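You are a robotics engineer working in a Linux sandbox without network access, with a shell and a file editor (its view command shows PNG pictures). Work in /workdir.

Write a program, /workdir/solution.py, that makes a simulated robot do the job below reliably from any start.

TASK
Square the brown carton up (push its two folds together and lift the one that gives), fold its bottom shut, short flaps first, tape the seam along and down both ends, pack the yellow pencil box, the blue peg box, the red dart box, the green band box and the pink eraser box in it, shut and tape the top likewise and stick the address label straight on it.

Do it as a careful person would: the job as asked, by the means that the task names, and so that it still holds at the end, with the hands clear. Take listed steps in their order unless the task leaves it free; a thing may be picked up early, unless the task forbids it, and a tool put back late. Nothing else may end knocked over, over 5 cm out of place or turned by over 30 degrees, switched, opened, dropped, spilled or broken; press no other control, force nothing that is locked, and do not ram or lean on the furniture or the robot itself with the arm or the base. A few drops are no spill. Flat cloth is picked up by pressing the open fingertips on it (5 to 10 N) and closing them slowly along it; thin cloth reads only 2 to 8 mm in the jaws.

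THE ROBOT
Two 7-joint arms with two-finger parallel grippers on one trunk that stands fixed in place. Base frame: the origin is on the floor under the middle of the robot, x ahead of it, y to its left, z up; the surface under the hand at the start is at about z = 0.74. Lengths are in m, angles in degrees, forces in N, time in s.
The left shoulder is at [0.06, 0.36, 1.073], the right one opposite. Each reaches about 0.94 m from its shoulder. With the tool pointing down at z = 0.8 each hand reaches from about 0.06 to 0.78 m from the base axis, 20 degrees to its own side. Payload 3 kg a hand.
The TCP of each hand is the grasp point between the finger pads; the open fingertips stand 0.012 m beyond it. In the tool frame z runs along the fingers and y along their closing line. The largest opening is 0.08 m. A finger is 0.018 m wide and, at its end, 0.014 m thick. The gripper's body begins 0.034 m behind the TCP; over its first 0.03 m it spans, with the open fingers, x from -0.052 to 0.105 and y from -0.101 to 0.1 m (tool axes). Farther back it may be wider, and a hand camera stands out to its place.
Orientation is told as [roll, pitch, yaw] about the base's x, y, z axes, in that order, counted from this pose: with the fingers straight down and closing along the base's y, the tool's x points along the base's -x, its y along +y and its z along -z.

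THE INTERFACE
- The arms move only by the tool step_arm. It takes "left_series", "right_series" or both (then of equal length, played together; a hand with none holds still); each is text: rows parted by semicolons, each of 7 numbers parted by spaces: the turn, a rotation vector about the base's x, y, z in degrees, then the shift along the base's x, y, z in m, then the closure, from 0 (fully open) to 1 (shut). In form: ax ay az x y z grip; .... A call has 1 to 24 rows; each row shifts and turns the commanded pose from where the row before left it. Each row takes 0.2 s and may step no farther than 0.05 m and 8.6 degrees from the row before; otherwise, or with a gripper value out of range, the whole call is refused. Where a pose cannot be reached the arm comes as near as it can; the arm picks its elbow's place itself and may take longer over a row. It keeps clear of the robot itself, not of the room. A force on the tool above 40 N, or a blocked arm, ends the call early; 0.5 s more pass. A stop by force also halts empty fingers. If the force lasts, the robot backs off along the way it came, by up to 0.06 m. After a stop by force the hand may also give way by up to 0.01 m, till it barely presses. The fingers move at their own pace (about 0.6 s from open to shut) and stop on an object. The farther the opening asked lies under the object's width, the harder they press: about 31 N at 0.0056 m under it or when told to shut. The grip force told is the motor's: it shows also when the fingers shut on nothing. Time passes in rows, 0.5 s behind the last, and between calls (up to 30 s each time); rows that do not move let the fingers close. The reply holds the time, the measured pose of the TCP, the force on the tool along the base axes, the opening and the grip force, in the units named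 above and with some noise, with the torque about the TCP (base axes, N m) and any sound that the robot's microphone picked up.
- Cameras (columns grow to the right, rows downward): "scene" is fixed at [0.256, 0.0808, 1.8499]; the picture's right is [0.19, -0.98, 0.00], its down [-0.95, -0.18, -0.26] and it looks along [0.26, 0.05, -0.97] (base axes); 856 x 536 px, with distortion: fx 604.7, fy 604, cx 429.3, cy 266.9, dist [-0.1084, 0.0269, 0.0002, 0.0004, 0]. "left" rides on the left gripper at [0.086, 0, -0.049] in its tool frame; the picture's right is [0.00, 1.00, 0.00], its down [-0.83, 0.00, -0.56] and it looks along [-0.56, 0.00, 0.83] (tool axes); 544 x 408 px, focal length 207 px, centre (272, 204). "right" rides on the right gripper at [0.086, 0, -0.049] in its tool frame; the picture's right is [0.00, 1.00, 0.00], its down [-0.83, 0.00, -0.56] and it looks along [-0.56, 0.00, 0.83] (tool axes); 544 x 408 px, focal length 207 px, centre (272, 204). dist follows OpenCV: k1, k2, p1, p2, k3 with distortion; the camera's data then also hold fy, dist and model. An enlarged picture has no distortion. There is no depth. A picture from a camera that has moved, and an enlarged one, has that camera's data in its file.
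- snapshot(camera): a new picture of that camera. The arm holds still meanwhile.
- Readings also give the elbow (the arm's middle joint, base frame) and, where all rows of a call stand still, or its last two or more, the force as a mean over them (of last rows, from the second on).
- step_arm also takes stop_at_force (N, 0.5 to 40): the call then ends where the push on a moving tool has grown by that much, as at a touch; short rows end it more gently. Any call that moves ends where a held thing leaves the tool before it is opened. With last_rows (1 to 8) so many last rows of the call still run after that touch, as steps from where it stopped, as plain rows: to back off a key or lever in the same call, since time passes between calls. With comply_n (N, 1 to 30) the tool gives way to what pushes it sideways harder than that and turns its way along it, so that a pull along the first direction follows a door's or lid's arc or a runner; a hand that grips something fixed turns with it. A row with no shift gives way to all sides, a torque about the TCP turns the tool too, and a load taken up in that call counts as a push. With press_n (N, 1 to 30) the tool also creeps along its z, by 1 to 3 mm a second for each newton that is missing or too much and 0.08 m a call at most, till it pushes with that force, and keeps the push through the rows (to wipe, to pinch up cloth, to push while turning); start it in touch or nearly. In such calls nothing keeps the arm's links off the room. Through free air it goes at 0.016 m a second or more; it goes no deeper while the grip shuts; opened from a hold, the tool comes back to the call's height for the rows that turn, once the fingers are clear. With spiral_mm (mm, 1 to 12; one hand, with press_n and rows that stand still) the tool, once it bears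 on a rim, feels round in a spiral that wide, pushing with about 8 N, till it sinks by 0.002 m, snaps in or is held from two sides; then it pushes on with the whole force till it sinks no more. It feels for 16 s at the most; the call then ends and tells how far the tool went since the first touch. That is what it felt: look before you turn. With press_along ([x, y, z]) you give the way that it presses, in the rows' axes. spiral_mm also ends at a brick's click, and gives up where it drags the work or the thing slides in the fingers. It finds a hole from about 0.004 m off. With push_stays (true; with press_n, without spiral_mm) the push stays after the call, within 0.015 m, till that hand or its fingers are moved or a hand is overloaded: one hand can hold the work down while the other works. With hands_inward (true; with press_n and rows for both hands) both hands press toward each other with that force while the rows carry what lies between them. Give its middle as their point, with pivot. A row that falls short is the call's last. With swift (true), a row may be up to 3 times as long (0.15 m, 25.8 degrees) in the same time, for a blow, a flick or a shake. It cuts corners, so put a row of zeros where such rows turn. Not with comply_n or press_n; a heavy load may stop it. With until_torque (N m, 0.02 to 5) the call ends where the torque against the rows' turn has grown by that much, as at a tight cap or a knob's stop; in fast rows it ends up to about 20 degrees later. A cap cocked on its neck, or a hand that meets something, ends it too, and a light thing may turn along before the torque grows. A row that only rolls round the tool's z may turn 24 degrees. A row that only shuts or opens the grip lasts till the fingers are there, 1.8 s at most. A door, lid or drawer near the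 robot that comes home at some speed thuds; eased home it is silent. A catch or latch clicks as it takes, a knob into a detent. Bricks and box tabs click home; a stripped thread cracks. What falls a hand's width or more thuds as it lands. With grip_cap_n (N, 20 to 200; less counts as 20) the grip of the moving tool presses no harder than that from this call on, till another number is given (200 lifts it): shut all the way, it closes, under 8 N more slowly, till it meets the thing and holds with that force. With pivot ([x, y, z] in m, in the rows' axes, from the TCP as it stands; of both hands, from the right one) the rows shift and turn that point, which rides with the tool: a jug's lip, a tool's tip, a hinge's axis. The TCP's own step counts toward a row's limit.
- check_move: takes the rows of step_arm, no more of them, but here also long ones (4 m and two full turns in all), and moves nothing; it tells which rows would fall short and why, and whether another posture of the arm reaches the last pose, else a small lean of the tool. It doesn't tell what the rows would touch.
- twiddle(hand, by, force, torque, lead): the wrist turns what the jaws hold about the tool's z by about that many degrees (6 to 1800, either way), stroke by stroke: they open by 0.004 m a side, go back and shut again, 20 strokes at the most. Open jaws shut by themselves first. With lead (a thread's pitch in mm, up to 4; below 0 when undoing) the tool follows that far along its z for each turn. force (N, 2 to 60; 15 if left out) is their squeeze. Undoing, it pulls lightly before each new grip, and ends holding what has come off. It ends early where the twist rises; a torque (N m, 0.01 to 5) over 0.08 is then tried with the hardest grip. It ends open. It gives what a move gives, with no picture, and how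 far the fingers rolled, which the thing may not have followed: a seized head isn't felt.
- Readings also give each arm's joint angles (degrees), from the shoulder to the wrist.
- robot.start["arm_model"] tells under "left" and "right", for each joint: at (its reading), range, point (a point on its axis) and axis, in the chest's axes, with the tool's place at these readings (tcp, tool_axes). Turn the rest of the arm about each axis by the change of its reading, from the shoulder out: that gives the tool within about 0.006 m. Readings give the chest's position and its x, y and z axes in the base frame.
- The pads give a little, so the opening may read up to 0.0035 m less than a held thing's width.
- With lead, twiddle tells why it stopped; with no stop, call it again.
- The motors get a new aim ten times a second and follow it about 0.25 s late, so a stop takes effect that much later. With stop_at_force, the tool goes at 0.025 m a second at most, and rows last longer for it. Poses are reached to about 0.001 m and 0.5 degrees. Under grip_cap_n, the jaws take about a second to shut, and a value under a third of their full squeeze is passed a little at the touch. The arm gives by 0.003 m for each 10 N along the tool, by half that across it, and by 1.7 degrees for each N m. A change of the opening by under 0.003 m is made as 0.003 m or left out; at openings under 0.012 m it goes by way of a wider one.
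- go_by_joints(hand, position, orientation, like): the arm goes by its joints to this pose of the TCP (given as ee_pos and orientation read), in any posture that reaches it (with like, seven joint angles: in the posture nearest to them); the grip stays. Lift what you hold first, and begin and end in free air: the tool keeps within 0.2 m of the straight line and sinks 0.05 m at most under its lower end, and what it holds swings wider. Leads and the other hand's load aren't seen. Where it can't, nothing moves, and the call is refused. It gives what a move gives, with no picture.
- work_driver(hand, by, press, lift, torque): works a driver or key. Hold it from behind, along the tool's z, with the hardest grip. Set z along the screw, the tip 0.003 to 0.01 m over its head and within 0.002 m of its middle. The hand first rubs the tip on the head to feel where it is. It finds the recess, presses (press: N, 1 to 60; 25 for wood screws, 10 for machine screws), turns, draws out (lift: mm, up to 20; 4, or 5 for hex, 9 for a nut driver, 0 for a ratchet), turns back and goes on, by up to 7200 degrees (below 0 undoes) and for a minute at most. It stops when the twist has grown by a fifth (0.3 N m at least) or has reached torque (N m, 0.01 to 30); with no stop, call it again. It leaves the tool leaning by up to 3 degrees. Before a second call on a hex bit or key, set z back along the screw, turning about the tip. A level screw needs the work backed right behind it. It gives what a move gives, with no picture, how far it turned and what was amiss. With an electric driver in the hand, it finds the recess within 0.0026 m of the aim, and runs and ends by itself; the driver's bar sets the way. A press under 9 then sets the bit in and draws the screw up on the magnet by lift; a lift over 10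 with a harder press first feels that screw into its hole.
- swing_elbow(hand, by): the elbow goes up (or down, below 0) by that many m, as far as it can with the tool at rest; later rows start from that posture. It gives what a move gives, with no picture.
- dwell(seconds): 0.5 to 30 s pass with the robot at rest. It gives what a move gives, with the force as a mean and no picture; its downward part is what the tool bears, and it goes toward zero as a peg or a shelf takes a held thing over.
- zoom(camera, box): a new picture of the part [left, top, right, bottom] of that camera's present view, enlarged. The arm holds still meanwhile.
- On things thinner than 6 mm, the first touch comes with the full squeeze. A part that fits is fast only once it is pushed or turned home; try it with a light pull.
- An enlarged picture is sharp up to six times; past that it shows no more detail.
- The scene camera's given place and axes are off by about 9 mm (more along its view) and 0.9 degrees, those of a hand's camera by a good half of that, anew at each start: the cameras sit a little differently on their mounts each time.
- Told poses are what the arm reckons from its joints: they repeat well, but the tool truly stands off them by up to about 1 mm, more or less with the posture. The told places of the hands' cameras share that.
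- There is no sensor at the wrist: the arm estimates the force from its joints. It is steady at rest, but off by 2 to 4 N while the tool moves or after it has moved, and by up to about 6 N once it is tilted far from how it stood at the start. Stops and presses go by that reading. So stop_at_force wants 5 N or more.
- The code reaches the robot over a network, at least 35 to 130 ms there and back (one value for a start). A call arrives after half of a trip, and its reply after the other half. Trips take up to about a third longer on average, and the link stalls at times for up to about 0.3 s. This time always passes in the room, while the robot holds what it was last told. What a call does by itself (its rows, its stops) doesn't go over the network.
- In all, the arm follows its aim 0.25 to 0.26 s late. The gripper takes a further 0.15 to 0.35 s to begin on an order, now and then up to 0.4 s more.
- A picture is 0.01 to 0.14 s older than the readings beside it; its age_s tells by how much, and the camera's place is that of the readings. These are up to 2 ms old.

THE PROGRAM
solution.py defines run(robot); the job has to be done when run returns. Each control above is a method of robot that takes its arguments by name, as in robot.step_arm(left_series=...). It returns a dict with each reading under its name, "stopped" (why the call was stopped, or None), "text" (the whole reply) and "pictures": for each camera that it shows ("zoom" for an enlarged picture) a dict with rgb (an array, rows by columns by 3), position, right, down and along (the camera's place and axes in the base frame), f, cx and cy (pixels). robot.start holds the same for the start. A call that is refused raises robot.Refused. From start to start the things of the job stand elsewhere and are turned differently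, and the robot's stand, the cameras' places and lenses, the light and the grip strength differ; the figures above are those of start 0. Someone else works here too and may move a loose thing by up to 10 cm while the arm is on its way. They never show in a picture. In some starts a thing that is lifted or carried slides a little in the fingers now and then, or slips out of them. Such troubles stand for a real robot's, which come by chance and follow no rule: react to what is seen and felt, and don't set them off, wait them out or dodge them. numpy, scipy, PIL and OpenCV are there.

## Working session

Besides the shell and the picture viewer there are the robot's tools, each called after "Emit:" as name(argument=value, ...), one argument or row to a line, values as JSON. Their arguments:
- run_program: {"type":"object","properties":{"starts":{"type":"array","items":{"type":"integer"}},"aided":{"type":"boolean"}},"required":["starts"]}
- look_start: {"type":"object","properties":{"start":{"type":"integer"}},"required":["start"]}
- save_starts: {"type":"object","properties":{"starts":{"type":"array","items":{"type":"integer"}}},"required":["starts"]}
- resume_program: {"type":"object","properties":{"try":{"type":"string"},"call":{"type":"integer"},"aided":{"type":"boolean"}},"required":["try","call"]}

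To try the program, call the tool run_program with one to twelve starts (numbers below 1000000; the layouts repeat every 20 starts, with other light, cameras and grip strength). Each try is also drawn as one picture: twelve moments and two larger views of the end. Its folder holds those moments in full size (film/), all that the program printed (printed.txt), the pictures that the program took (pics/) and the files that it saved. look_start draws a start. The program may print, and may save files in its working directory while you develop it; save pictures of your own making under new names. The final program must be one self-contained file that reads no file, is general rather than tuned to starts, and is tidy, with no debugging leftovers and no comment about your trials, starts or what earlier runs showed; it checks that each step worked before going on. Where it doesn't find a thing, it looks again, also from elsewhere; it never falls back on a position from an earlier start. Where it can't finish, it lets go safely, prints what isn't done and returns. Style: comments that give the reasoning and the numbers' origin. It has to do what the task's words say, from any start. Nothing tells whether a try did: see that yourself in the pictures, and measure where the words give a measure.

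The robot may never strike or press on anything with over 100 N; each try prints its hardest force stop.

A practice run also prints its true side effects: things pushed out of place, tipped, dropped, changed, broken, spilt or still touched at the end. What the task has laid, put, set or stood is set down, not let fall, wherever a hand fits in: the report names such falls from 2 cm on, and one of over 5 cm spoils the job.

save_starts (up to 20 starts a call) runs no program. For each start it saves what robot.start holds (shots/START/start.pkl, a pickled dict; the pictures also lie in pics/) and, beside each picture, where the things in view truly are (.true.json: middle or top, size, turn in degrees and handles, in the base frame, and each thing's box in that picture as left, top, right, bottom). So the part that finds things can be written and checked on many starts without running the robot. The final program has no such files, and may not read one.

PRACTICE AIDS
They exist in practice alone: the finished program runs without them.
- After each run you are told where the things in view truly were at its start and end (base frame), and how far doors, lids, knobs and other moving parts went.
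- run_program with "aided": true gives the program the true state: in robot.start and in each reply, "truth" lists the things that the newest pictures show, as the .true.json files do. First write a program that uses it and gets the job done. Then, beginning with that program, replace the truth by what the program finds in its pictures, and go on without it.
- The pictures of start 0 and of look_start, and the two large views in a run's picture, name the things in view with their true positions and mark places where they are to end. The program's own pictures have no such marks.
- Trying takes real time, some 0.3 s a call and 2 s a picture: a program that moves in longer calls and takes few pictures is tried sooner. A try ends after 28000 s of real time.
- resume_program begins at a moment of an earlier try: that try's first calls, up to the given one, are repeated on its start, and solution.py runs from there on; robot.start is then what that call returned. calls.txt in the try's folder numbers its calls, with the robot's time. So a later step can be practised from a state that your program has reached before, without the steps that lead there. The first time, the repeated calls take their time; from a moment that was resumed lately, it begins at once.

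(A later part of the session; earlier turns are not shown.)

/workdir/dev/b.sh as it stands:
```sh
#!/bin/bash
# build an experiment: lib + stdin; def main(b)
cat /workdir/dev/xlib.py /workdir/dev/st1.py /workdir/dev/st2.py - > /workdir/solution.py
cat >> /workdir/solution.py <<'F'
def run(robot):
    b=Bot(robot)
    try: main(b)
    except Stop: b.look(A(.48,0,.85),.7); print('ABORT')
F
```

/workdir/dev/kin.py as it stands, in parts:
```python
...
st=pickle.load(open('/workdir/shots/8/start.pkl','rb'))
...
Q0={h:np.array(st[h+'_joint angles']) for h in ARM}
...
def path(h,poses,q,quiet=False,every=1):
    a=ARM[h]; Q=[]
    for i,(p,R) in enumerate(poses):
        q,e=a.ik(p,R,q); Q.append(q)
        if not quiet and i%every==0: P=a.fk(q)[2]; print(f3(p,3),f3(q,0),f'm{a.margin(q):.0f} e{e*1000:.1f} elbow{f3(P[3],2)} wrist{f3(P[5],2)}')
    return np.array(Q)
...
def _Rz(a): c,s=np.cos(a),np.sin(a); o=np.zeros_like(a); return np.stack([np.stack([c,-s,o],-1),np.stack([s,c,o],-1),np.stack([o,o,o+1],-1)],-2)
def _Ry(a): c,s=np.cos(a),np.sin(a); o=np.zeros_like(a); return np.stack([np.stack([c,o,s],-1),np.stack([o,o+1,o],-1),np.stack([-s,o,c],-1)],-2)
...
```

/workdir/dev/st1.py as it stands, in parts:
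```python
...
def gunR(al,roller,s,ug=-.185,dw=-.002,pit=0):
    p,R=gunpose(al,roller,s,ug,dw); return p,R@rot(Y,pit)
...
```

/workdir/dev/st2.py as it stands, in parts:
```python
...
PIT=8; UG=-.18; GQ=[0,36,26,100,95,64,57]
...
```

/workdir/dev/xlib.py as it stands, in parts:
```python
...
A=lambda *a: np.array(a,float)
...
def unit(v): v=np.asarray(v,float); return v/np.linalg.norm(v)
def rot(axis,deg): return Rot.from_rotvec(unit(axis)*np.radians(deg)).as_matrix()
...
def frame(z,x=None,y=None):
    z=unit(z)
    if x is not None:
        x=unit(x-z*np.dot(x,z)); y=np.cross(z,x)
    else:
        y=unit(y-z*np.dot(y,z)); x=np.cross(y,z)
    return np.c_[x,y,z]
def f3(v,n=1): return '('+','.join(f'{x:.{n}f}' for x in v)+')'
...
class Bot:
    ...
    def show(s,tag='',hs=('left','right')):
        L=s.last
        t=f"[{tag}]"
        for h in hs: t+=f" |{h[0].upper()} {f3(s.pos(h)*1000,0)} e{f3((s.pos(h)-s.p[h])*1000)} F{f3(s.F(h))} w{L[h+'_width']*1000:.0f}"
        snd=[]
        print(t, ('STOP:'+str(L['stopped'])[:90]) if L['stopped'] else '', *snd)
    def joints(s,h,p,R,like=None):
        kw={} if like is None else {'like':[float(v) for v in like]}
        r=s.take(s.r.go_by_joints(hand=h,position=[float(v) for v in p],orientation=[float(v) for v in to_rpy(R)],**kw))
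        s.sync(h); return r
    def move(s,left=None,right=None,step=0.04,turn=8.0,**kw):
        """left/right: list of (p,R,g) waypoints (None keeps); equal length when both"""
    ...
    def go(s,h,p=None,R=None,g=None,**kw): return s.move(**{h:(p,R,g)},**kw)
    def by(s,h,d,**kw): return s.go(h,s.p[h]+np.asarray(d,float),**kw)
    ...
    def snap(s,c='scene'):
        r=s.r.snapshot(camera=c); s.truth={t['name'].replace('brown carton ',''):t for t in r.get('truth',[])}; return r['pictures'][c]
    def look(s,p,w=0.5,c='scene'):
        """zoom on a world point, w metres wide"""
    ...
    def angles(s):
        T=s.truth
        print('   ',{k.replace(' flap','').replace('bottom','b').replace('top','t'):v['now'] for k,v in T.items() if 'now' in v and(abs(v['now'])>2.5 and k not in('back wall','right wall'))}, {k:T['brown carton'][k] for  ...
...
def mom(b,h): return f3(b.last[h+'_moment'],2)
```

View /workdir/pics/m1.png

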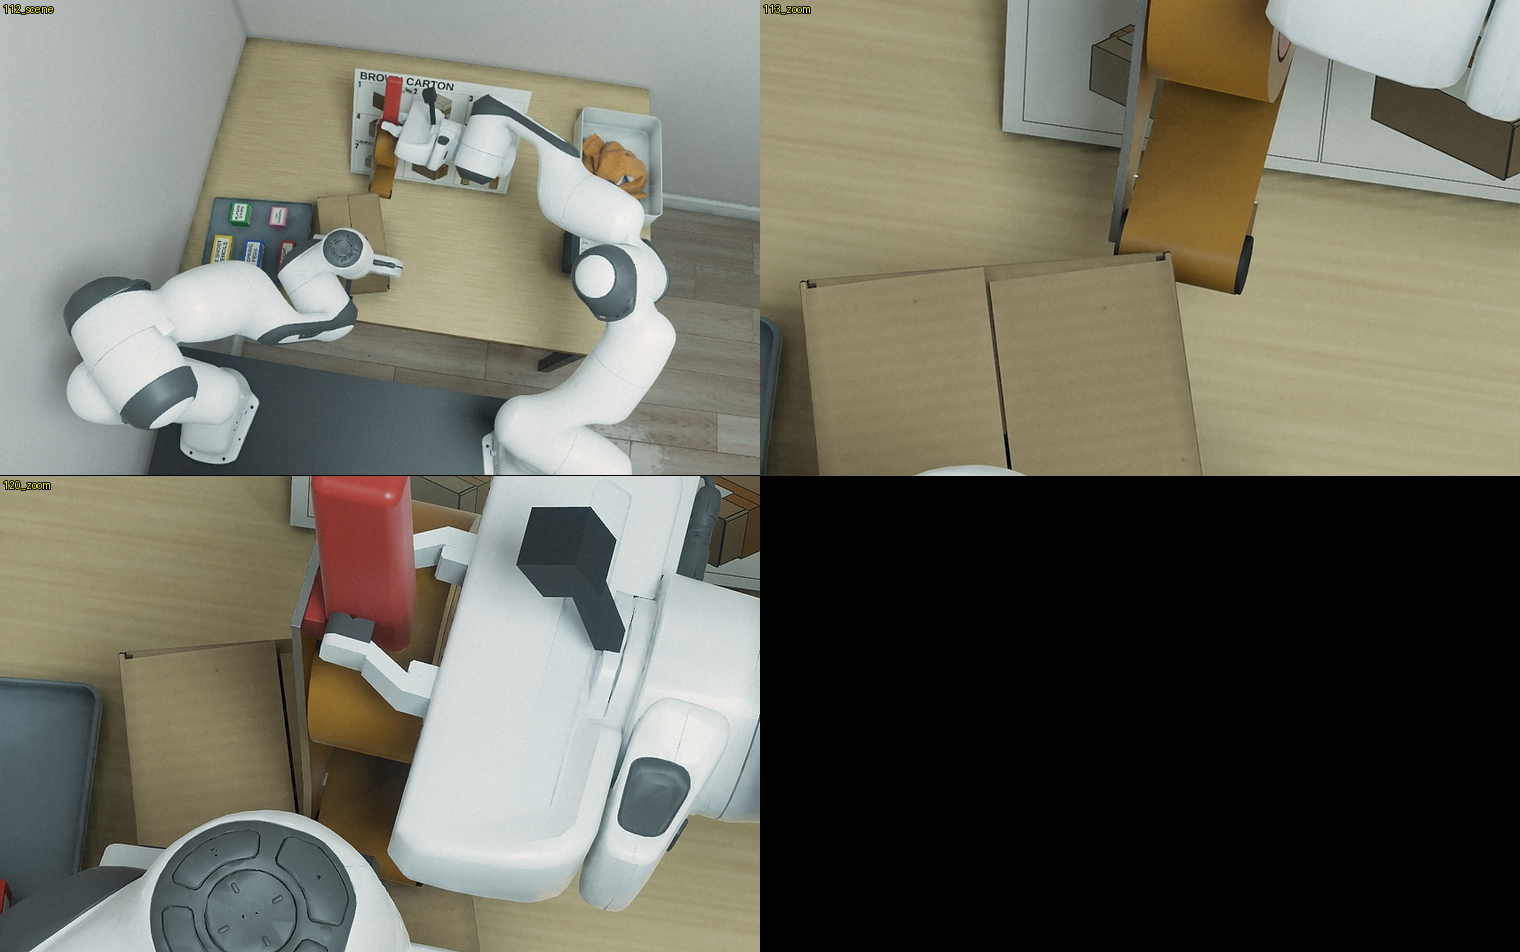

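View /workdir/pics/m.png

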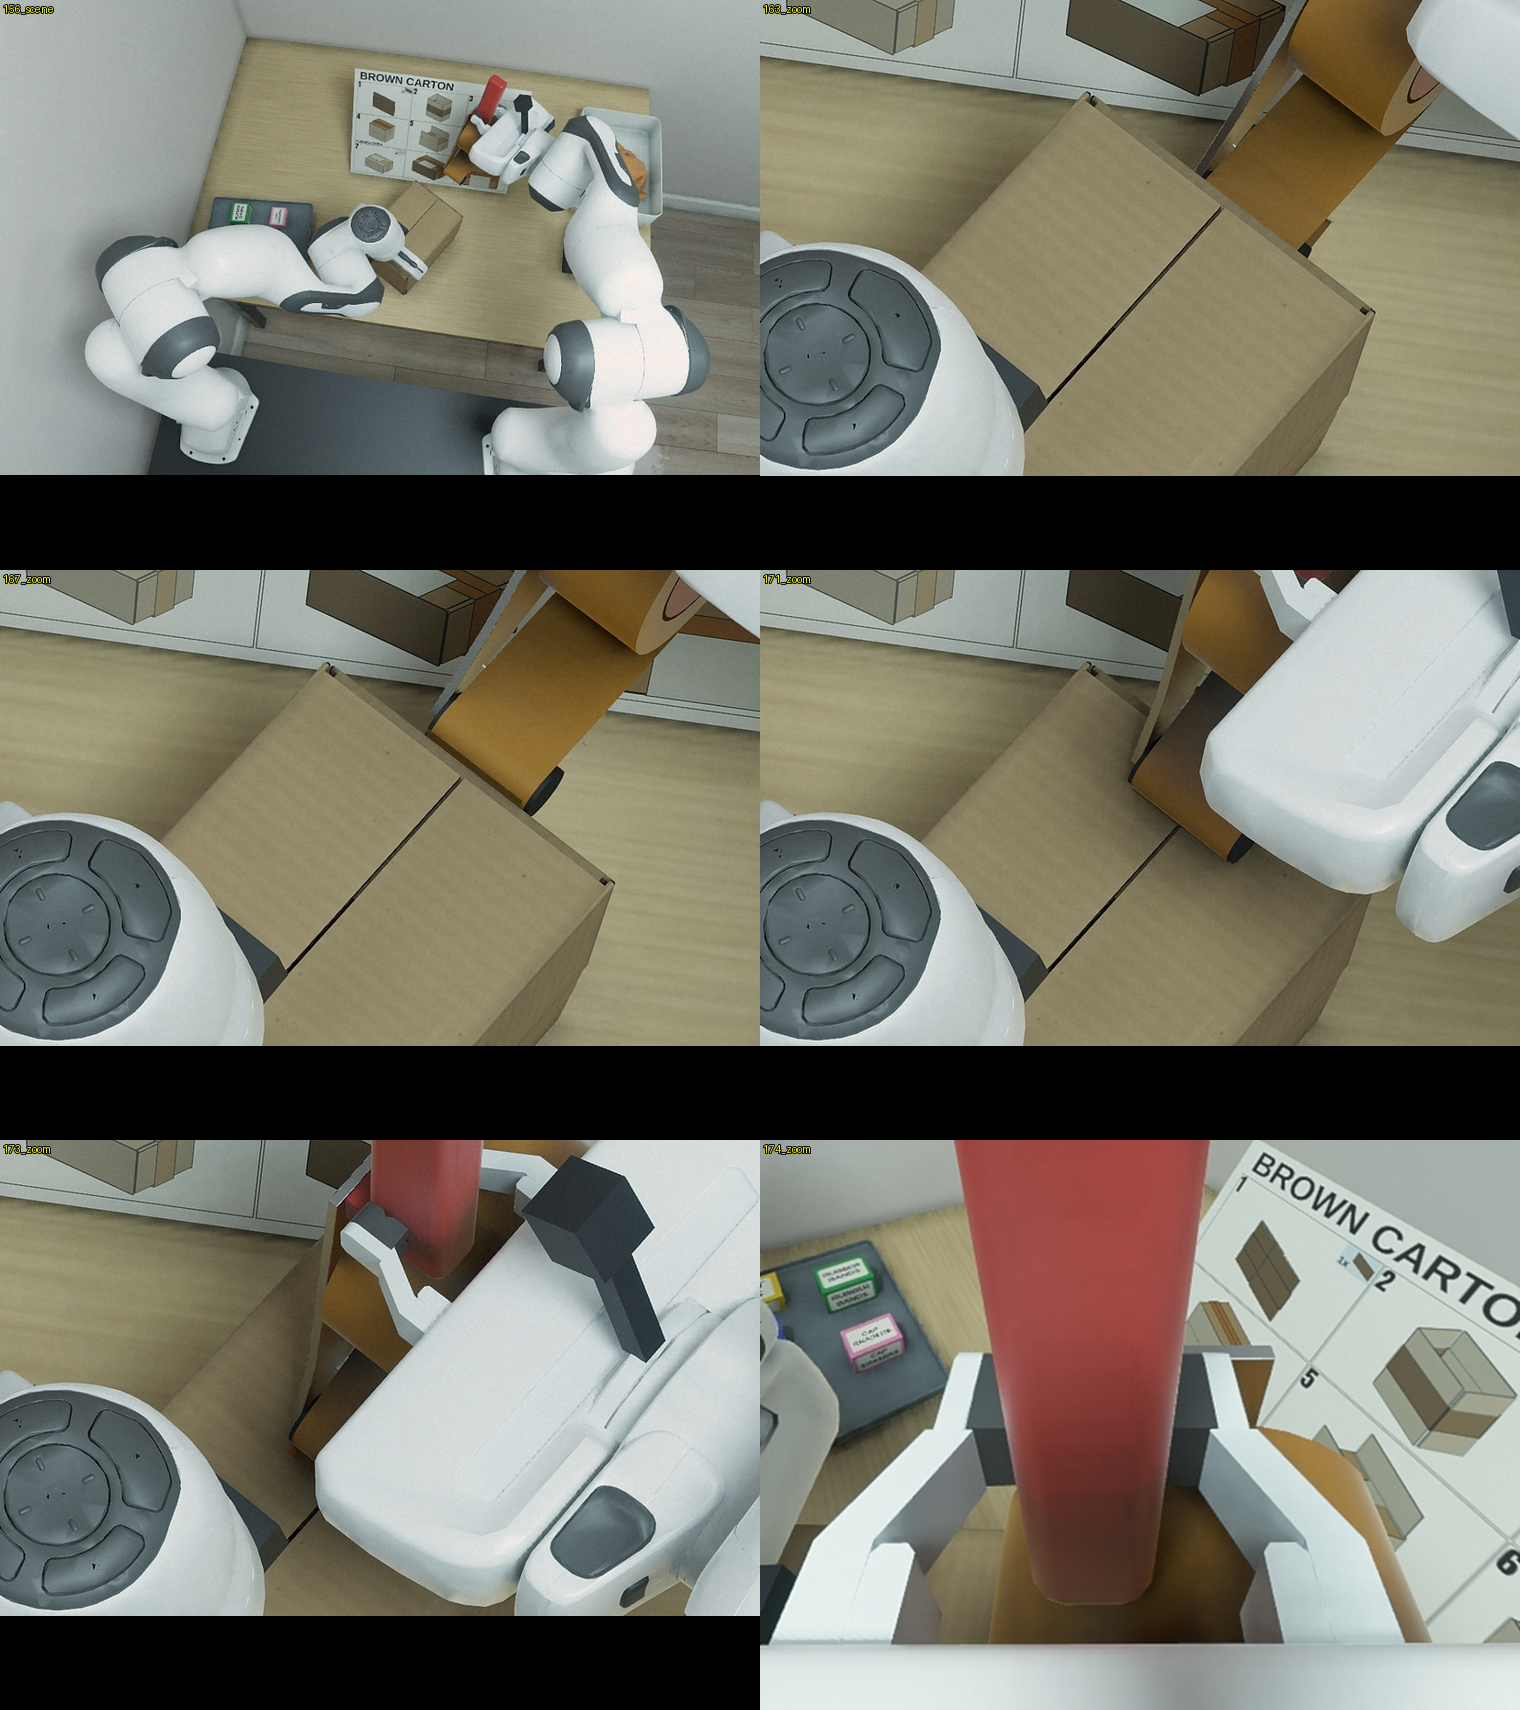

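```bash
cd /workdir; dev/b.sh <<'E'
def main(b):
    c=A(.4664,.0706,.9045); s=unit(A(-.9962,.0872,0)); h='right'; n=np.cross(Z,s)
    G=lambda al,ds,dz:gunR(al,c+s*ds+Z*dz,s,UG,-.001,PIT)
    def to(*a,**k):
        b.move(right=[G(*a)],step=k.get('step',.008),turn=5); b.show(a,[h]); print('      M',mom(b,h))
    b.look(c,.5); b.angles(); joints(b); b.by(h,Z*.1)
    p,R=G(120,-.135,.1); b.joints(h,p+n*.1,R,like=[-21,42,55,101,81,49,62]); joints(b); b.look(c,.5); b.angles()
    to(120,-.135,.1,step=.04); to(120,-.135,-.05,step=.03); joints(b)
    for ds in(-.119,-.115,-.112,-.109): to(120,ds,-.05)
    for dz in(-.03,-.01): to(120,-.109,dz)
    b.look(c-s*.1,.3); b.angles()
    to(112,-.109,.007); to(100,-.1035,.013); to(92,-.07,.013); to(90,-.035,.013); to(90,0,.013); joints(b)
    b.look(c-s*.05,.35); b.angles()
E
```

```text
(no output)
```

Emit:
resume_program(
  try="038_start8",
  call=78,
  aided=true,
)

```text
start 8: the program ran to its end; ended at 141 s after 20 calls; force stops 0; side effects: kit carton back bottom is still touched; kit carton front bottom is still touched; kit gun is still touched; picture: runs/041_start8/film.png
truly, at the start (base frame, m): brown carton middle [0.478, 0.02, 0.742], turned -90.0 degrees; yellow pencil box middle [0.41, 0.441, 0.754], turned 4.0 degrees; brown carton inside top [0.438, 0.02, 0.813], turned -90.0 degrees; blue peg box middle [0.413, 0.356, 0.76], turned 4.0 degrees; red dart box middle [0.422, 0.272, 0.755], turned 4.0 degrees; green band box middle [0.521, 0.415, 0.761], turned 4.0 degrees; pink eraser box middle [0.528, 0.315, 0.757], turned 4.0 degrees; address label middle [0.522, -0.485, 0.815], turned -90.0 degrees; brown carton back top flap middle [0.559, -0.12, 0.751], turned to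 0.0 degrees (shut 90.0, open 0.0); brown carton front top flap middle [0.559, 0.02, 0.742], turned to 0.0 degrees (shut 90.0, open 0.0); brown carton left top flap middle [0.555, 0.05, 0.748], turned to 0.0 degrees (shut 90.0, open 0.0); brown carton back wall middle [0.478, -0.12, 0.751], turned to 178.0 degrees (shut 90.0, open 0.0); brown carton left wall middle [0.478, 0.05, 0.748], turned to 2.0 degrees (shut 90.0, open 0.0); carton leaflet middle [0.788, -0.055, 0.873], turned -90.0 degrees; brown carton back bottom flap middle [0.397, -0.12, 0.751], turned to 0.0 degrees (shut 90.0, open 0.0); brown carton front bottom flap middle [0.397, 0.02, 0.742], turned to 0.0 degrees (shut 90.0, open 0.0)
truly, at the end (base frame, m): brown carton middle [0.472, 0.142, 0.856], turned 175.0 degrees; yellow pencil box middle [0.41, 0.441, 0.754], turned 4.0 degrees; brown carton inside top [0.466, 0.07, 0.896], turned 175.0 degrees; blue peg box middle [0.413, 0.356, 0.76], turned 4.0 degrees; red dart box middle [0.422, 0.272, 0.755], turned 4.0 degrees; green band box middle [0.521, 0.415, 0.761], turned 4.0 degrees; pink eraser box middle [0.528, 0.315, 0.757], turned 4.0 degrees; address label middle [0.522, -0.485, 0.815], turned -90.0 degrees; brown carton right bottom flap middle [0.4, 0.076, 0.898], turned to 90.0 degrees (shut 90.0, open 0.0); brown carton right wall middle [0.364, 0.079, 0.856], turned to 89.6 degrees (shut 90.0, open 0.0); red tape gun middle [0.516, 0.066, 1.056], turned 159.0 degrees; brown carton back bottom flap middle [0.462, 0.034, 0.902], turned to 90.3 degrees (shut 90.0, open 0.0); brown carton front bottom flap middle [0.469, 0.106, 0.902], turned to 90.3 degrees (shut 90.0, open 0.0); brown carton back wall middle [0.459, -0.001, 0.856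], turned to 90.4 degrees (shut 90.0, open 0.0); brown carton left bottom flap middle [0.532, 0.065, 0.898], turned to 90.0 degrees (shut 90.0, open 0.0); brown carton right top flap middle [0.364, 0.079, 0.779], turned to 0.5 degrees (shut 90.0, open 0.0)
truly, parts that move: brown carton back top flap turns from 90 (shut) to 0 (open) degrees: 0 at the start, -0.2 to 0.5 on the way, 0.5 at the end; brown carton front top flap turns from 90 (shut) to 0 (open) degrees: 0 at the start, 0 to 1.5 on the way, 0.1 at the end; brown carton left top flap turns from 90 (shut) to 0 (open) degrees: 0 at the start, 0 to 0 on the way, 0 at the end; brown carton back wall turns from 90 (shut) to 0 (open) degrees: 178 at the start, 90.3 to 178 on the way, 90.4 at the end; brown carton left wall turns from 90 (shut) to 0 (open) degrees: 2 at the start, 2 to 89.7 on the way, 89.7 at the end; brown carton back bottom flap turns from 90 (shut) to 0 (open) degrees: 0 at the start, -0.8 to 90.3 on the way, 90.3 at the end; brown carton front bottom flap turns from 90 (shut) to 0 (open) degrees: 0 at the start, -0.6 to 90.3 on the way, 90.3 at the end; brown carton right bottom flap turns from 90 (shut) to 0 (open) degrees: 54.2 at the start, 54.2 to 90.8 on the way, 90 at the end
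    {'right b': 90.0, 'back b': 90.3, 'front b': 90.2, 'left b': 90.0} {'centre': [0.473, 0.142, 0.856], 'yaw': 175.0, 'tilt': 90}
   q [6.1, -6.7, 36.0, 154.8, -9.4, 21.5, 47.7] [2.4, -16.9, -0.1, 143.7, 0.6, 61.3, 1.9]
   q [6.1, -6.7, 36.0, 154.8, -9.5, 21.5, 47.7] [-33.2, 36.5, 56.4, 101.3, 87.7, 56.9, 78.3]
    {'right b': 90.0, 'back b': 90.3, 'front b': 90.2, 'left b': 90.0} {'centre': [0.473, 0.142, 0.856], 'yaw': 175.0, 'tilt': 90}
[(120, -0.135, 0.1)] |R (720,49,1144) e(-0.3,-0.7,0.2) F(1.8,2.4,-5.7) w22 
      M (0.65,-0.11,0.35)
[(120, -0.135, -0.05)] |R (720,49,994) e(-0.1,-0.8,0.5) F(0.6,3.1,-4.3) w22 
      M (0.55,-0.08,0.31)
   q [6.1, -6.7, 36.0, 154.8, -9.4, 21.5, 47.7] [-16.0, 56.2, 49.7, 90.5, 87.9, 49.6, 66.2]
[(120, -0.119, -0.05)] |R (704,51,994) e(-0.5,0.4,0.1) F(3.4,3.3,-4.7) w22 
      M (0.66,-0.24,0.52)
[(120, -0.115, -0.05)] |R (700,51,994) e(0.4,-0.4,0.2) F(6.8,3.6,-5.5) w22 
      M (0.84,-0.77,0.48)
[(120, -0.112, -0.05)] |R (698,51,994) e(1.2,-0.7,1.0) F(8.5,2.3,-4.6) w22 
      M (0.67,-0.94,0.46)
[(120, -0.109, -0.05)] |R (696,51,994) e(2.2,-0.7,0.9) F(8.7,2.5,-5.2) w22 
      M (0.77,-0.93,0.46)
   ~ heard: rip
[(120, -0.109, -0.03)] |R (695,51,1014) e(1.3,-1.0,0.3) F(6.1,1.7,-5.0) w22 
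      M (0.61,-0.78,0.22)
   ~ heard: rip
[(120, -0.109, -0.01)] |R (695,51,1034) e(1.0,-0.3,0.1) F(5.6,2.8,-8.1) w22 
      M (0.81,-0.99,0.18)
    {'right b': 90.0, 'back b': 90.3, 'front b': 90.2, 'left b': 90.0} {'centre': [0.472, 0.142, 0.857], 'yaw': 175.0, 'tilt': 90}
   ~ heard: rip
[(112, -0.109, 0.007)] |R (673,53,1067) e(-0.4,-0.4,1.4) F(5.3,1.8,-4.6) w22 
      M (0.74,-0.41,0.32)
[(100, -0.1035, 0.013)] |R (633,57,1090) e(-1.1,-0.0,1.3) F(3.2,3.5,-4.0) w22 
      M (0.75,-0.11,0.50)
   ~ heard: rip
[(92, -0.07, 0.013)] |R (576,62,1098) e(-0.0,0.3,1.7) F(3.3,3.2,0.8) w22 
      M (0.79,0.07,0.50)
   ~ heard: rip, rip
[(90, -0.035, 0.013)] |R (534,66,1099) e(-1.3,0.4,1.6) F(2.3,2.1,2.2) w22 
      M (0.70,0.31,0.46)
   ~ heard: rip
[(90, 0, 0.013)] |R (500,69,1099) e(-0.8,0.2,1.6) F(3.8,2.9,1.1) w22 
      M (0.89,0.00,0.42)
   q [6.1, -6.7, 35.9, 154.8, -9.4, 21.5, 47.7] [-41.7, 24.5, 77.0, 130.6, 113.6, 55.5, 26.0]
    {'right b': 90.0, 'back b': 90.3, 'front b': 90.3, 'left b': 90.0} {'centre': [0.472, 0.142, 0.856], 'yaw': 175.0, 'tilt': 90}
```

```bash
cd /workdir; tail -2 runs/041_start8/calls.txt; dev/b.sh <<'E'
def main(b):
    c=A(.4664,.0706,.9045); s=unit(A(-.9962,.0872,0)); h='right'; n=np.cross(Z,s)
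    G=lambda al,ds,dz:gunR(al,c+s*ds+Z*dz,s,UG,-.001,PIT)
    b.p[h],b.R[h]=G(90,0,.013)
    def to(*a,**k):
        b.move(right=[G(*a)],step=k.get('step',.008),turn=5); b.show(a,[h]); print('      M',mom(b,h))
    b.by('left',Z*.03+s*.01,step=.02); b.by('left',-n*.17+Z*.02); joints(b); b.look(c,.5); b.angles()
    R=frame(-Z,x=-n); p=c-s*.07+Z*.012
    b.go('left',c-n*.22+Z*.07,R); joints(b)
    to(72,.03,.013); to(55,.06,.012); joints(b); b.look(c,.5); b.angles()
    R=frame(-Z,x=-s); b.go('left',p-n*.2+Z*.06,R); joints(b); b.go('left',p+Z*.03); b.go('left',p-Z*.004,step=.01); b.show('hold'); joints(b); b.snap('left')
    to(44,.085,.011); to(37,.1035,.010); joints(b); to(35,.111,.006); to(35,.113,-.003); to(35,.113,-.025); to(35,.113,-.05); joints(b); b.snap('left'); b.look(c+s*.1,.3); b.angles()
E
```

```text
97 141.1 s step_arm
98 141.1 s zoom
```

Emit:
resume_program(
  try="041_start8",
  call=98,
  aided=true,
)

```text
start 8: the program ran to its end; ended at 159 s after 11 calls; force stops 0; side effects: kit gun is still touched; picture: runs/042_start8/film.png
truly, at the start (base frame, m): brown carton middle [0.478, 0.02, 0.742], turned -90.0 degrees; yellow pencil box middle [0.41, 0.441, 0.754], turned 4.0 degrees; brown carton inside top [0.438, 0.02, 0.813], turned -90.0 degrees; blue peg box middle [0.413, 0.356, 0.76], turned 4.0 degrees; red dart box middle [0.422, 0.272, 0.755], turned 4.0 degrees; green band box middle [0.521, 0.415, 0.761], turned 4.0 degrees; pink eraser box middle [0.528, 0.315, 0.757], turned 4.0 degrees; address label middle [0.522, -0.485, 0.815], turned -90.0 degrees; brown carton back top flap middle [0.559, -0.12, 0.751], turned to 0.0 degrees (shut 90.0, open 0.0); brown carton front top flap middle [0.559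, 0.02, 0.742], turned to 0.0 degrees (shut 90.0, open 0.0); brown carton left top flap middle [0.555, 0.05, 0.748], turned to 0.0 degrees (shut 90.0, open 0.0); brown carton back wall middle [0.478, -0.12, 0.751], turned to 178.0 degrees (shut 90.0, open 0.0); brown carton left wall middle [0.478, 0.05, 0.748], turned to 2.0 degrees (shut 90.0, open 0.0); carton leaflet middle [0.788, -0.055, 0.873], turned -90.0 degrees; brown carton back bottom flap middle [0.397, -0.12, 0.751], turned to 0.0 degrees (shut 90.0, open 0.0); brown carton front bottom flap middle [0.397, 0.02, 0.742], turned to 0.0 degrees (shut 90.0, open 0.0)
truly, at the end (base frame, m): brown carton middle [0.472, 0.142, 0.856], turned 175.0 degrees; yellow pencil box middle [0.41, 0.441, 0.754], turned 4.0 degrees; blue peg box middle [0.413, 0.356, 0.76], turned 4.0 degrees; red dart box middle [0.422, 0.272, 0.755], turned 4.0 degrees; green band box middle [0.521, 0.415, 0.761], turned 4.0 degrees; pink eraser box middle [0.528, 0.315, 0.757], turned 4.0 degrees; address label middle [0.522, -0.485, 0.815], turned -90.0 degrees; red tape gun middle [0.369, 0.079, 1.061], turned -5.0 degrees; brown carton right bottom flap middle [0.4, 0.076, 0.898], turned to 89.9 degrees (shut 90.0, open 0.0); brown carton front bottom flap middle [0.469, 0.106, 0.902], turned to 90.3 degrees (shut 90.0, open 0.0); brown carton left bottom flap middle [0.532, 0.064, 0.898], turned to 89.9 degrees (shut 90.0, open 0.0); brown carton back bottom flap middle [0.462, 0.034, 0.902], turned to 90.3 degrees (shut 90.0, open 0.0); brown carton right wall middle [0.364, 0.079, 0.856], turned to 89.6 degrees (shut 90.0, open 0.0); brown carton left wall middle [0.567, 0.061, 0.856], turned to 89.6 degrees (shut 90.0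, open 0.0); brown carton back wall middle [0.459, -0.001, 0.856], turned to 90.4 degrees (shut 90.0, open 0.0); grey stock tray middle [0.463, 0.36, 0.746], turned 4.0 degrees
truly, parts that move: brown carton back top flap turns from 90 (shut) to 0 (open) degrees: 0 at the start, 0 to 0 on the way, 0 at the end; brown carton front top flap turns from 90 (shut) to 0 (open) degrees: 0 at the start, 0 to 1.3 on the way, 1.2 at the end; brown carton left top flap turns from 90 (shut) to 0 (open) degrees: 0 at the start, 0 to 0 on the way, 0 at the end; brown carton back wall turns from 90 (shut) to 0 (open) degrees: 178 at the start, 90.4 to 178 on the way, 90.4 at the end; brown carton left wall turns from 90 (shut) to 0 (open) degrees: 2 at the start, 2 to 89.6 on the way, 89.6 at the end; brown carton back bottom flap turns from 90 (shut) to 0 (open) degrees: 0 at the start, 0 to 90.3 on the way, 90.3 at the end; brown carton front bottom flap turns from 90 (shut) to 0 (open) degrees: 0 at the start, 0 to 90.3 on the way, 90.3 at the end; brown carton right bottom flap turns from 90 (shut) to 0 (open) degrees: 90 at the start, 89.9 to 90 on the way, 89.9 at the end
   q [10.0, -29.6, 11.7, 168.9, 4.9, 28.7, 13.6] [-41.8, 24.0, 77.0, 130.7, 113.7, 55.5, 26.2]
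    {'front b': 90.3, 'right b': 90.0, 'back b': 90.3, 'left b': 90.0, 'left wall': 89.6} {'centre': [0.472, 0.142, 0.856], 'yaw': 175.0, 'tilt': 90}
   q [23.1, -11.8, -14.0, 147.7, -3.9, 43.7, -83.0] [-41.7, 24.0, 77.0, 130.7, 113.7, 55.5, 26.2]
   ~ heard: rip
[(72, 0.03, 0.013)] |R (412,77,1102) e(-1.1,0.7,2.3) F(3.0,5.5,-2.1) w22 
      M (0.80,-0.05,0.48)
   ~ heard: rip, rip
[(55, 0.06, 0.012)] |R (331,84,1086) e(-0.2,0.3,2.4) F(3.5,2.2,-1.7) w22 
      M (0.70,-0.36,0.49)
   q [23.0, -11.8, -13.9, 147.8, -3.9, 43.7, -82.7] [-67.4, 23.1, 113.4, 150.4, 126.7, 55.1, -20.0]
    {'front b': 90.3, 'right b': 90.0, 'back b': 90.3, 'left b': 90.0, 'left wall': 89.6} {'centre': [0.472, 0.142, 0.856], 'yaw': 175.0, 'tilt': 90}
   q [28.7, 0.1, -17.7, 134.1, 0.1, 45.9, -174.1] [-67.4, 23.1, 113.3, 150.4, 126.7, 55.1, -19.9]
[stop] |L (557,267,990) e(0.0,0.0,0.0) F(1.7,-1.1,-0.9) w0 |R (331,84,1086) e(0.0,0.0,0.0) F(3.1,1.1,-2.6) w22 STOP:stopped in row 1 (left hand): the arm was blocked (forearm on something outside); the comm
ABORT
```

```bash
cd /workdir; tail -6 runs/042_start8/calls.txt; python3 dev/mont.py last 3 500 ; cp pics/m.png pics/m1.png; ls runs/042_start8/film; python3 - <<'E'
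from PIL import Image
import glob
fs=sorted(glob.glob('/workdir/runs/042_start8/film/*.png'))[-3:]
M=Image.new('RGB',(1500,320))
for i,f in enumerate(fs): M.paste(Image.open(f).resize((500,313)),(i*500,0))
a=Image.open('/workdir/pics/m1.png'); N=Image.new('RGB',(1500,320+a.size[1])); N.paste(M,(0,0)); N.paste(a,(0,320)); N.save('/workdir/pics/m.png')
E
```

```text
104 149.5 s step_arm
105 152.3 s step_arm
106 152.3 s zoom
107 155.3 s step_arm
108 159.1 s step_arm
109 159.1 s zoom
/workdir/runs/042_start8 5 (1500, 626)
00_117s.png
01_125s.png
02_125s.png
03_132s.png
04_132s.png
05_140s.png
06_140s.png
07_144s.png
08_144s.png
09_152s.png
10_152s.png
11_159s.png
```

View /workdir/pics/m.png

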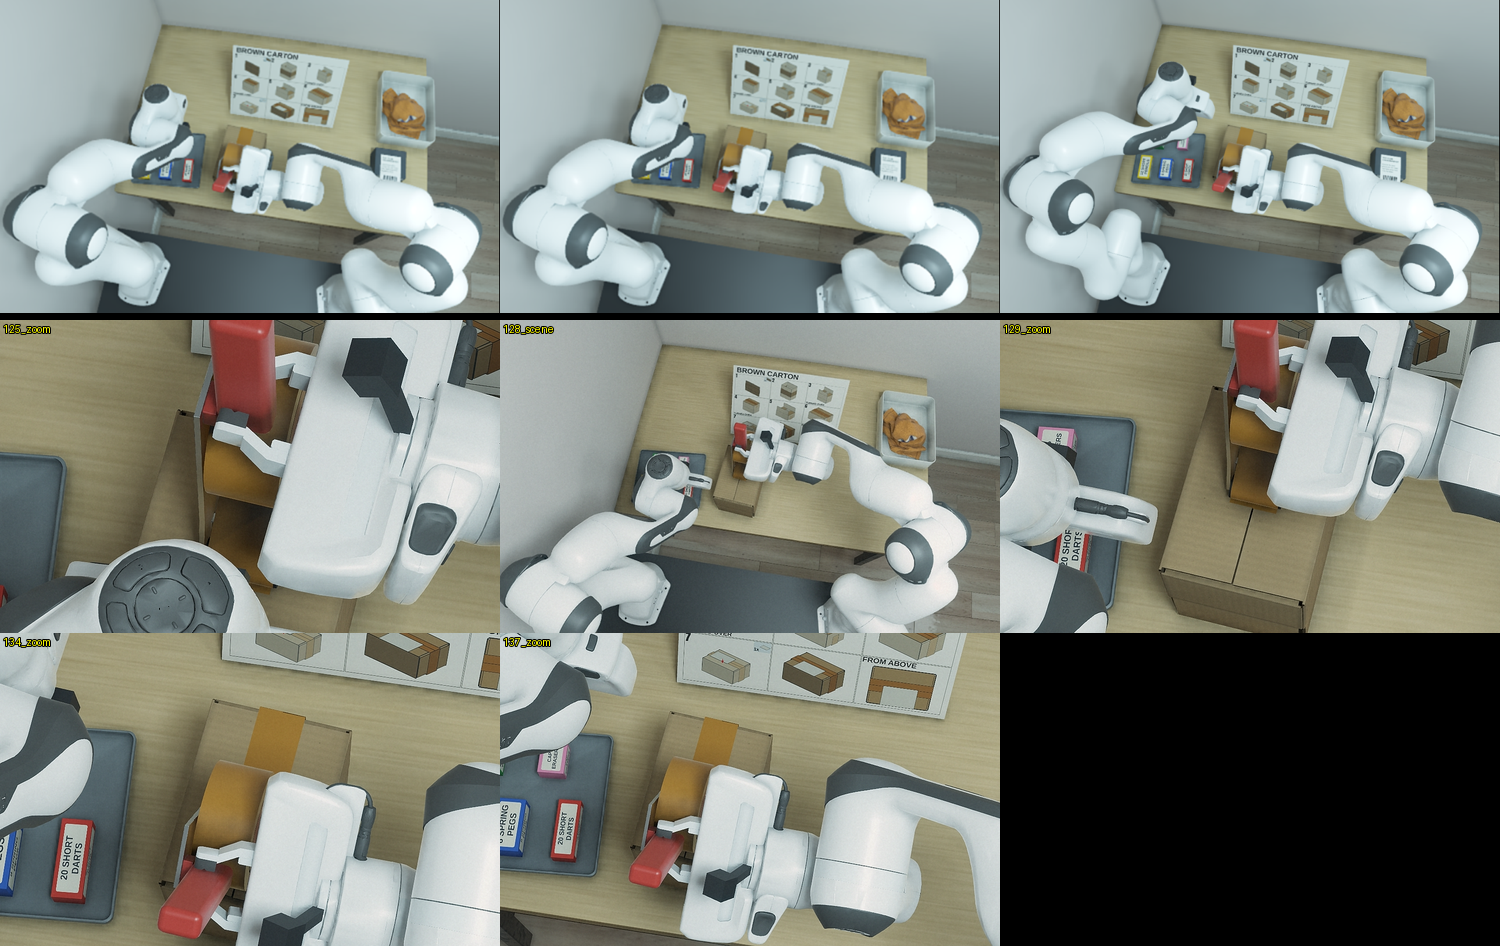

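```bash
cd /workdir
cat > dev/col.py <<'E'
import sys; sys.path.insert(0,'/workdir/dev')
from kin import *
from kin import _Ry,_Rz
def frames(h,q):
    sg=1 if h=='right' else -1; q=np.radians(q); S=A(.06,-.36*sg,1.073)
    R1=_Rz(sg*q[0]); R2=R1@_Ry(q[1]); R3=R2@_Rz(sg*q[2]); E=S+R3@A(.0825,0,.316); R4=R3@_Ry(q[3]); W=E+R4@A(-.0825,0,.384)
    R5=R4@_Rz(sg*q[4]); R6=R5@_Ry(q[5]); P=W+R6@A(-.088,0,.207); R7=R6@_Rz(sg*q[6])
    return dict(S=S,R1=R1,R2=R2,R3=R3,E=E,R4=R4,W=W,R5=R5,R6=R6,P=P,R7=R7)
def fk(h,q): f=frames(h,q); return f['P'],f['R7']
def jac(h,q):
    f=frames(h,q); sg=1 if h=='right' else -1
    ax=np.array([sg*Z,f['R1']@Y,sg*f['R2']@Z,f['R3']@Y,sg*f['R4']@Z,f['R5']@Y,sg*f['R6']@Z]); pt=np.array([f['S']]*3+[f['E'],f['W'],f['W'],f['P']])
    return f['P'],f['R7'],np.r_[np.cross(ax,f['P']-pt).T,ax.T]
def track(h,q,p,R,n=None):
    q=np.array(q,float); p0,R0_=fk(h,q); w=Rot.from_matrix(R@R0_.T).as_rotvec(); n=n or int(max(np.linalg.norm(p-p0)/.02,np.linalg.norm(w)/.08))+1; Q=[]
    for k in range(1,n+1):
        pt=p0+(p-p0)*k/n; Rt=Rot.from_rotvec(w*k/n).as_matrix()@R0_
        for it in range(3):
            a,B,J=jac(h,q); e=np.r_[pt-a,Rot.from_matrix(Rt@B.T).as_rotvec()]
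            q=q+np.degrees(J.T@np.linalg.solve(J@J.T+1e-5*np.eye(6),e))
        Q.append(q)
    return np.array(Q)
HS=np.array([(0,y,z,.024) for y in np.linspace(-.08,.08,7) for z in(-.056,-.085)]+[(.092,0,-.066,.026),(.05,0,-.093,.012),(-.04,0,-.063,.02),(0,0,-.125,.046),(0,0,-.16,.046)])
def spheres(h,q,w=0.):
    f=frames(h,q); o=[];nm=[]
    def add(name,P,R,L):
        for *v,r in L: o.append([*(P+R@A(*v)),r]); nm.append(name)
    add('shoulder',f['S'],f['R1'],[(0,.06,0,.062),(0,-.06,0,.062),(0,0,-.1,.062)])
    add('upper',f['S'],f['R2'],[(0,0,.1,.062),(0,0,.16,.06),(0,0,.22,.06)])
    add('elbow',f['E'],f['R3'],[(0,.06,0,.056),(0,0,0,.056),(0,-.06,0,.056),(-.05,0,-.04,.055)])
    add('fore',f['E'],f['R4'],[(-.05,0,.04,.055),(-.0825,0,.1,.06),(-.0825,0,.16,.06)])
    add('fore',f['W'],f['R5'],[(0,.04,-.18,.05),(0,.075,-.13,.035),(0,.09,-.08,.033),(0,.075,0,.055)])
    add('wrist',f['W'],f['R6'],[(0,0,0,.052),(-.045,0,0,.05),(-.088,0,-.035,.048),(-.088,0,.01,.048)])
    add('hand',f['P'],f['R7'],HS); add('finger',f['P'],f['R7'],[(0,k*(w/2+.007),z,.011) for k in(-1,1) for z in(.002,-.02)])
    return np.array(o),nm
def gap(a,b):
    (a,na),(b,nb)=a,b; d=np.linalg.norm(a[:,None,:3]-b[None,:,:3],axis=-1)-a[:,3,None]-b[None,:,3]; i,j=np.unravel_index(d.argmin(),d.shape); return d[i,j],na[i],nb[j]
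def gunsph(p,R,pit=8,ug=-.18):
    Q=R@rot(Y,-pit); u=-Q[:,0]; w=-Q[:,2]; v=np.cross(w,u); r0=p-ug*u-.034*v
    L=[(0,0,k,.013) for k in(-.018,0,.018)]+[(-.104+.028*np.cos(a),.059+.028*np.sin(a),k,.026) for a in np.arange(8)*np.pi/4 for k in(-.005,.005)]+[(x,.034,0,.017) for x in np.arange(-.28,-.16,.025)]+[(-.03,.02,0,.025)]
    return np.array([[*(r0+a*u+b_*v+c*w),r] for a,b_,c,r in L]),['gun']*len(L)
def ymax(q): s,_=spheres('left',q); return (s[:,1]+s[:,3]).max()
if __name__=='__main__':
    for h in('left','right'): print(fk(h,Q0[h]),st[h+'_ee_pos'])
E
python3 dev/col.py; python3 - <<'E'
import sys; sys.path.insert(0,'/workdir/dev')
from col import *
exec(open('/workdir/dev/st1.py').read())
c=A(.4664,.0706,.9045); s=unit(A(-.9962,.0872,0)); n=np.cross(Z,s); G=lambda al,ds,dz:gunR(al,c+s*ds+Z*dz,s,-.18,-.001,8)
q=A(-33.2,36.5,56.4,101.3,87.7,56.9,78.3)
for w in[(120,-.135,.1),(120,-.135,-.05),(120,-.109,-.05),(120,-.109,0),(100,-.1035,.013),(90,0,.013),(72,.03,.013),(55,.06,.012),(37,.1035,.01),(35,.113,-.05),(60,.12,-.05)]:
    q=track('right',q,*G(*w))[-1]; print(w,f3(q))
ql=A(28.7,0.1,-17.7,134.1,0.1,45.9,-174.1); qr=A(-67.4,23.1,113.3,150.4,126.7,55.1,-19.9)
import json,glob
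k=json.load(open('/workdir/shots/8/pics/000_scene.json')); print(k)
Q=track('left',ql,c-s*.07+Z*.042,frame(-Z,x=-s)); print(Q[-1],gap(spheres('left',Q[-1]),spheres('right',qr)))
im=cv2.imread('/workdir/runs/042_start8/film/09_152s.png'); print(im.shape)
for h,q in(('left',A(23.0,-11.8,-13.9,147.8,-3.9,43.7,-82.7)),('right',qr)):
    S,_=spheres(h,q)
    if h=='right': S=np.r_[S,gunsph(*fk(h,q))[0]]
    for *p,r in S:
        d=np.array(p)-k['position']; z=d@k['along']; x,y=d@k['right']/z,d@k['down']/z; r2=x*x+y*y; g=1+k['dist'][0]*r2+k['dist'][1]*r2*r2
        cv2.circle(im,(int(k['cx']+k['f']*x*g),int(k['cy']+k['f']*y*g)),int(k['f']*r/z),(0,0,255),1)
cv2.imwrite('/workdir/pics/m.png',im)
E
```

```text
(array([0.4861, 0.362 , 1.0751]), array([[-1.    , -0.0006, -0.    ],
       [-0.0006,  1.    , -0.0002],
       [ 0.    , -0.0002, -1.    ]])) [0.4859, 0.3622, 1.0752]
(array([ 0.5619, -0.0416,  0.9874]), array([[-1.    , -0.0013,  0.0009],
       [-0.0013,  1.    ,  0.0001],
       [-0.0009,  0.0001, -1.    ]])) [0.5621, -0.0417, 0.9872]
(120, -0.135, 0.1) (-19.6,43.0,55.6,91.4,88.5,46.9,78.2)
(120, -0.135, -0.05) (-16.3,56.9,50.3,90.2,87.3,49.5,65.6)
(120, -0.109, -0.05) (-18.7,54.7,52.2,96.0,90.2,48.9,61.8)
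(120, -0.109, 0) (-20.3,49.6,54.6,97.3,91.2,47.9,65.5)
(100, -0.1035, 0.013) (-27.1,40.4,61.1,108.4,96.5,49.8,44.2)
(90, 0, 0.013) (-41.4,25.5,76.6,130.3,112.6,55.3,24.7)
(72, 0.03, 0.013) (-60.4,16.9,99.2,142.1,120.8,60.3,5.0)
(55, 0.06, 0.012) (-67.9,21.8,113.5,150.6,126.7,56.6,-19.8)
(37, 0.1035, 0.01) (-67.7,21.2,122.4,158.7,138.1,58.4,-46.4)
(35, 0.113, -0.05) (-60.0,1.2,116.7,161.0,144.3,78.0,-44.9)
(60, 0.12, -0.05) (-63.9,9.3,112.5,156.7,136.6,71.2,-18.7)
{'position': [0.0155, -0.0452, 2.1815], 'right': [0.1589, -0.9873, 0.0], 'down': [-0.9326, -0.1501, -0.3283], 'along': [0.3241, 0.0522, -0.9446], 'f': 654.1, 'cx': 429.3, 'cy': 266.9, 'fy': 653.3, 'dist': [-0.1084, 0.0269, 0.0002, 0.0004, 0], 'model': 'radial', 'age_s': 0.054}
[  39.6206   11.364    -7.9283  123.7575    2.2026   45.0055 -154.7143] (np.float64(0.034964526304509747), 'wrist', 'hand')
(400, 640, 3)
```

View /workdir/pics/m.png

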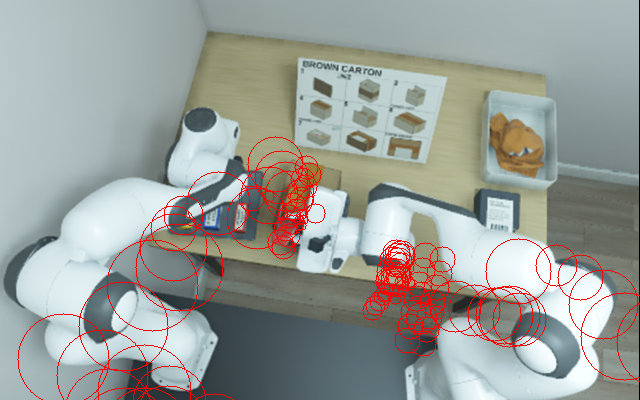

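```bash
cd /workdir; python3 - <<'E'
import sys; sys.path.insert(0,'/workdir/dev')
from col import *
import json,glob
qr=A(-67.4,23.1,113.3,150.4,126.7,55.1,-19.9)
k=json.load(open('/workdir/shots/8/pics/000_scene.json'))
im=cv2.resize(cv2.imread('/workdir/runs/042_start8/film/09_152s.png'),(1284,804)); 
for h,q in(('left',A(23.0,-11.8,-13.9,147.8,-3.9,43.7,-82.7)),('right',qr)):
    S,_=spheres(h,q)
    if h=='right': S=np.r_[S,gunsph(*fk(h,q))[0]]
    for *p,r in S:
        d=np.array(p)-k['position']; z=d@k['along']; x,y=d@k['right']/z,d@k['down']/z; r2=x*x+y*y; g=1+k['dist'][0]*r2+k['dist'][1]*r2*r2
        cv2.circle(im,(int(1.5*(k['cx']+k['f']*x*g)),int(1.5*(k['cy']+k['f']*y*g))),int(1.5*k['f']*r/z),(0,0,255),1)
cv2.imwrite('/workdir/pics/m.png',im[150:750])
E
```

```text
(no output)
```

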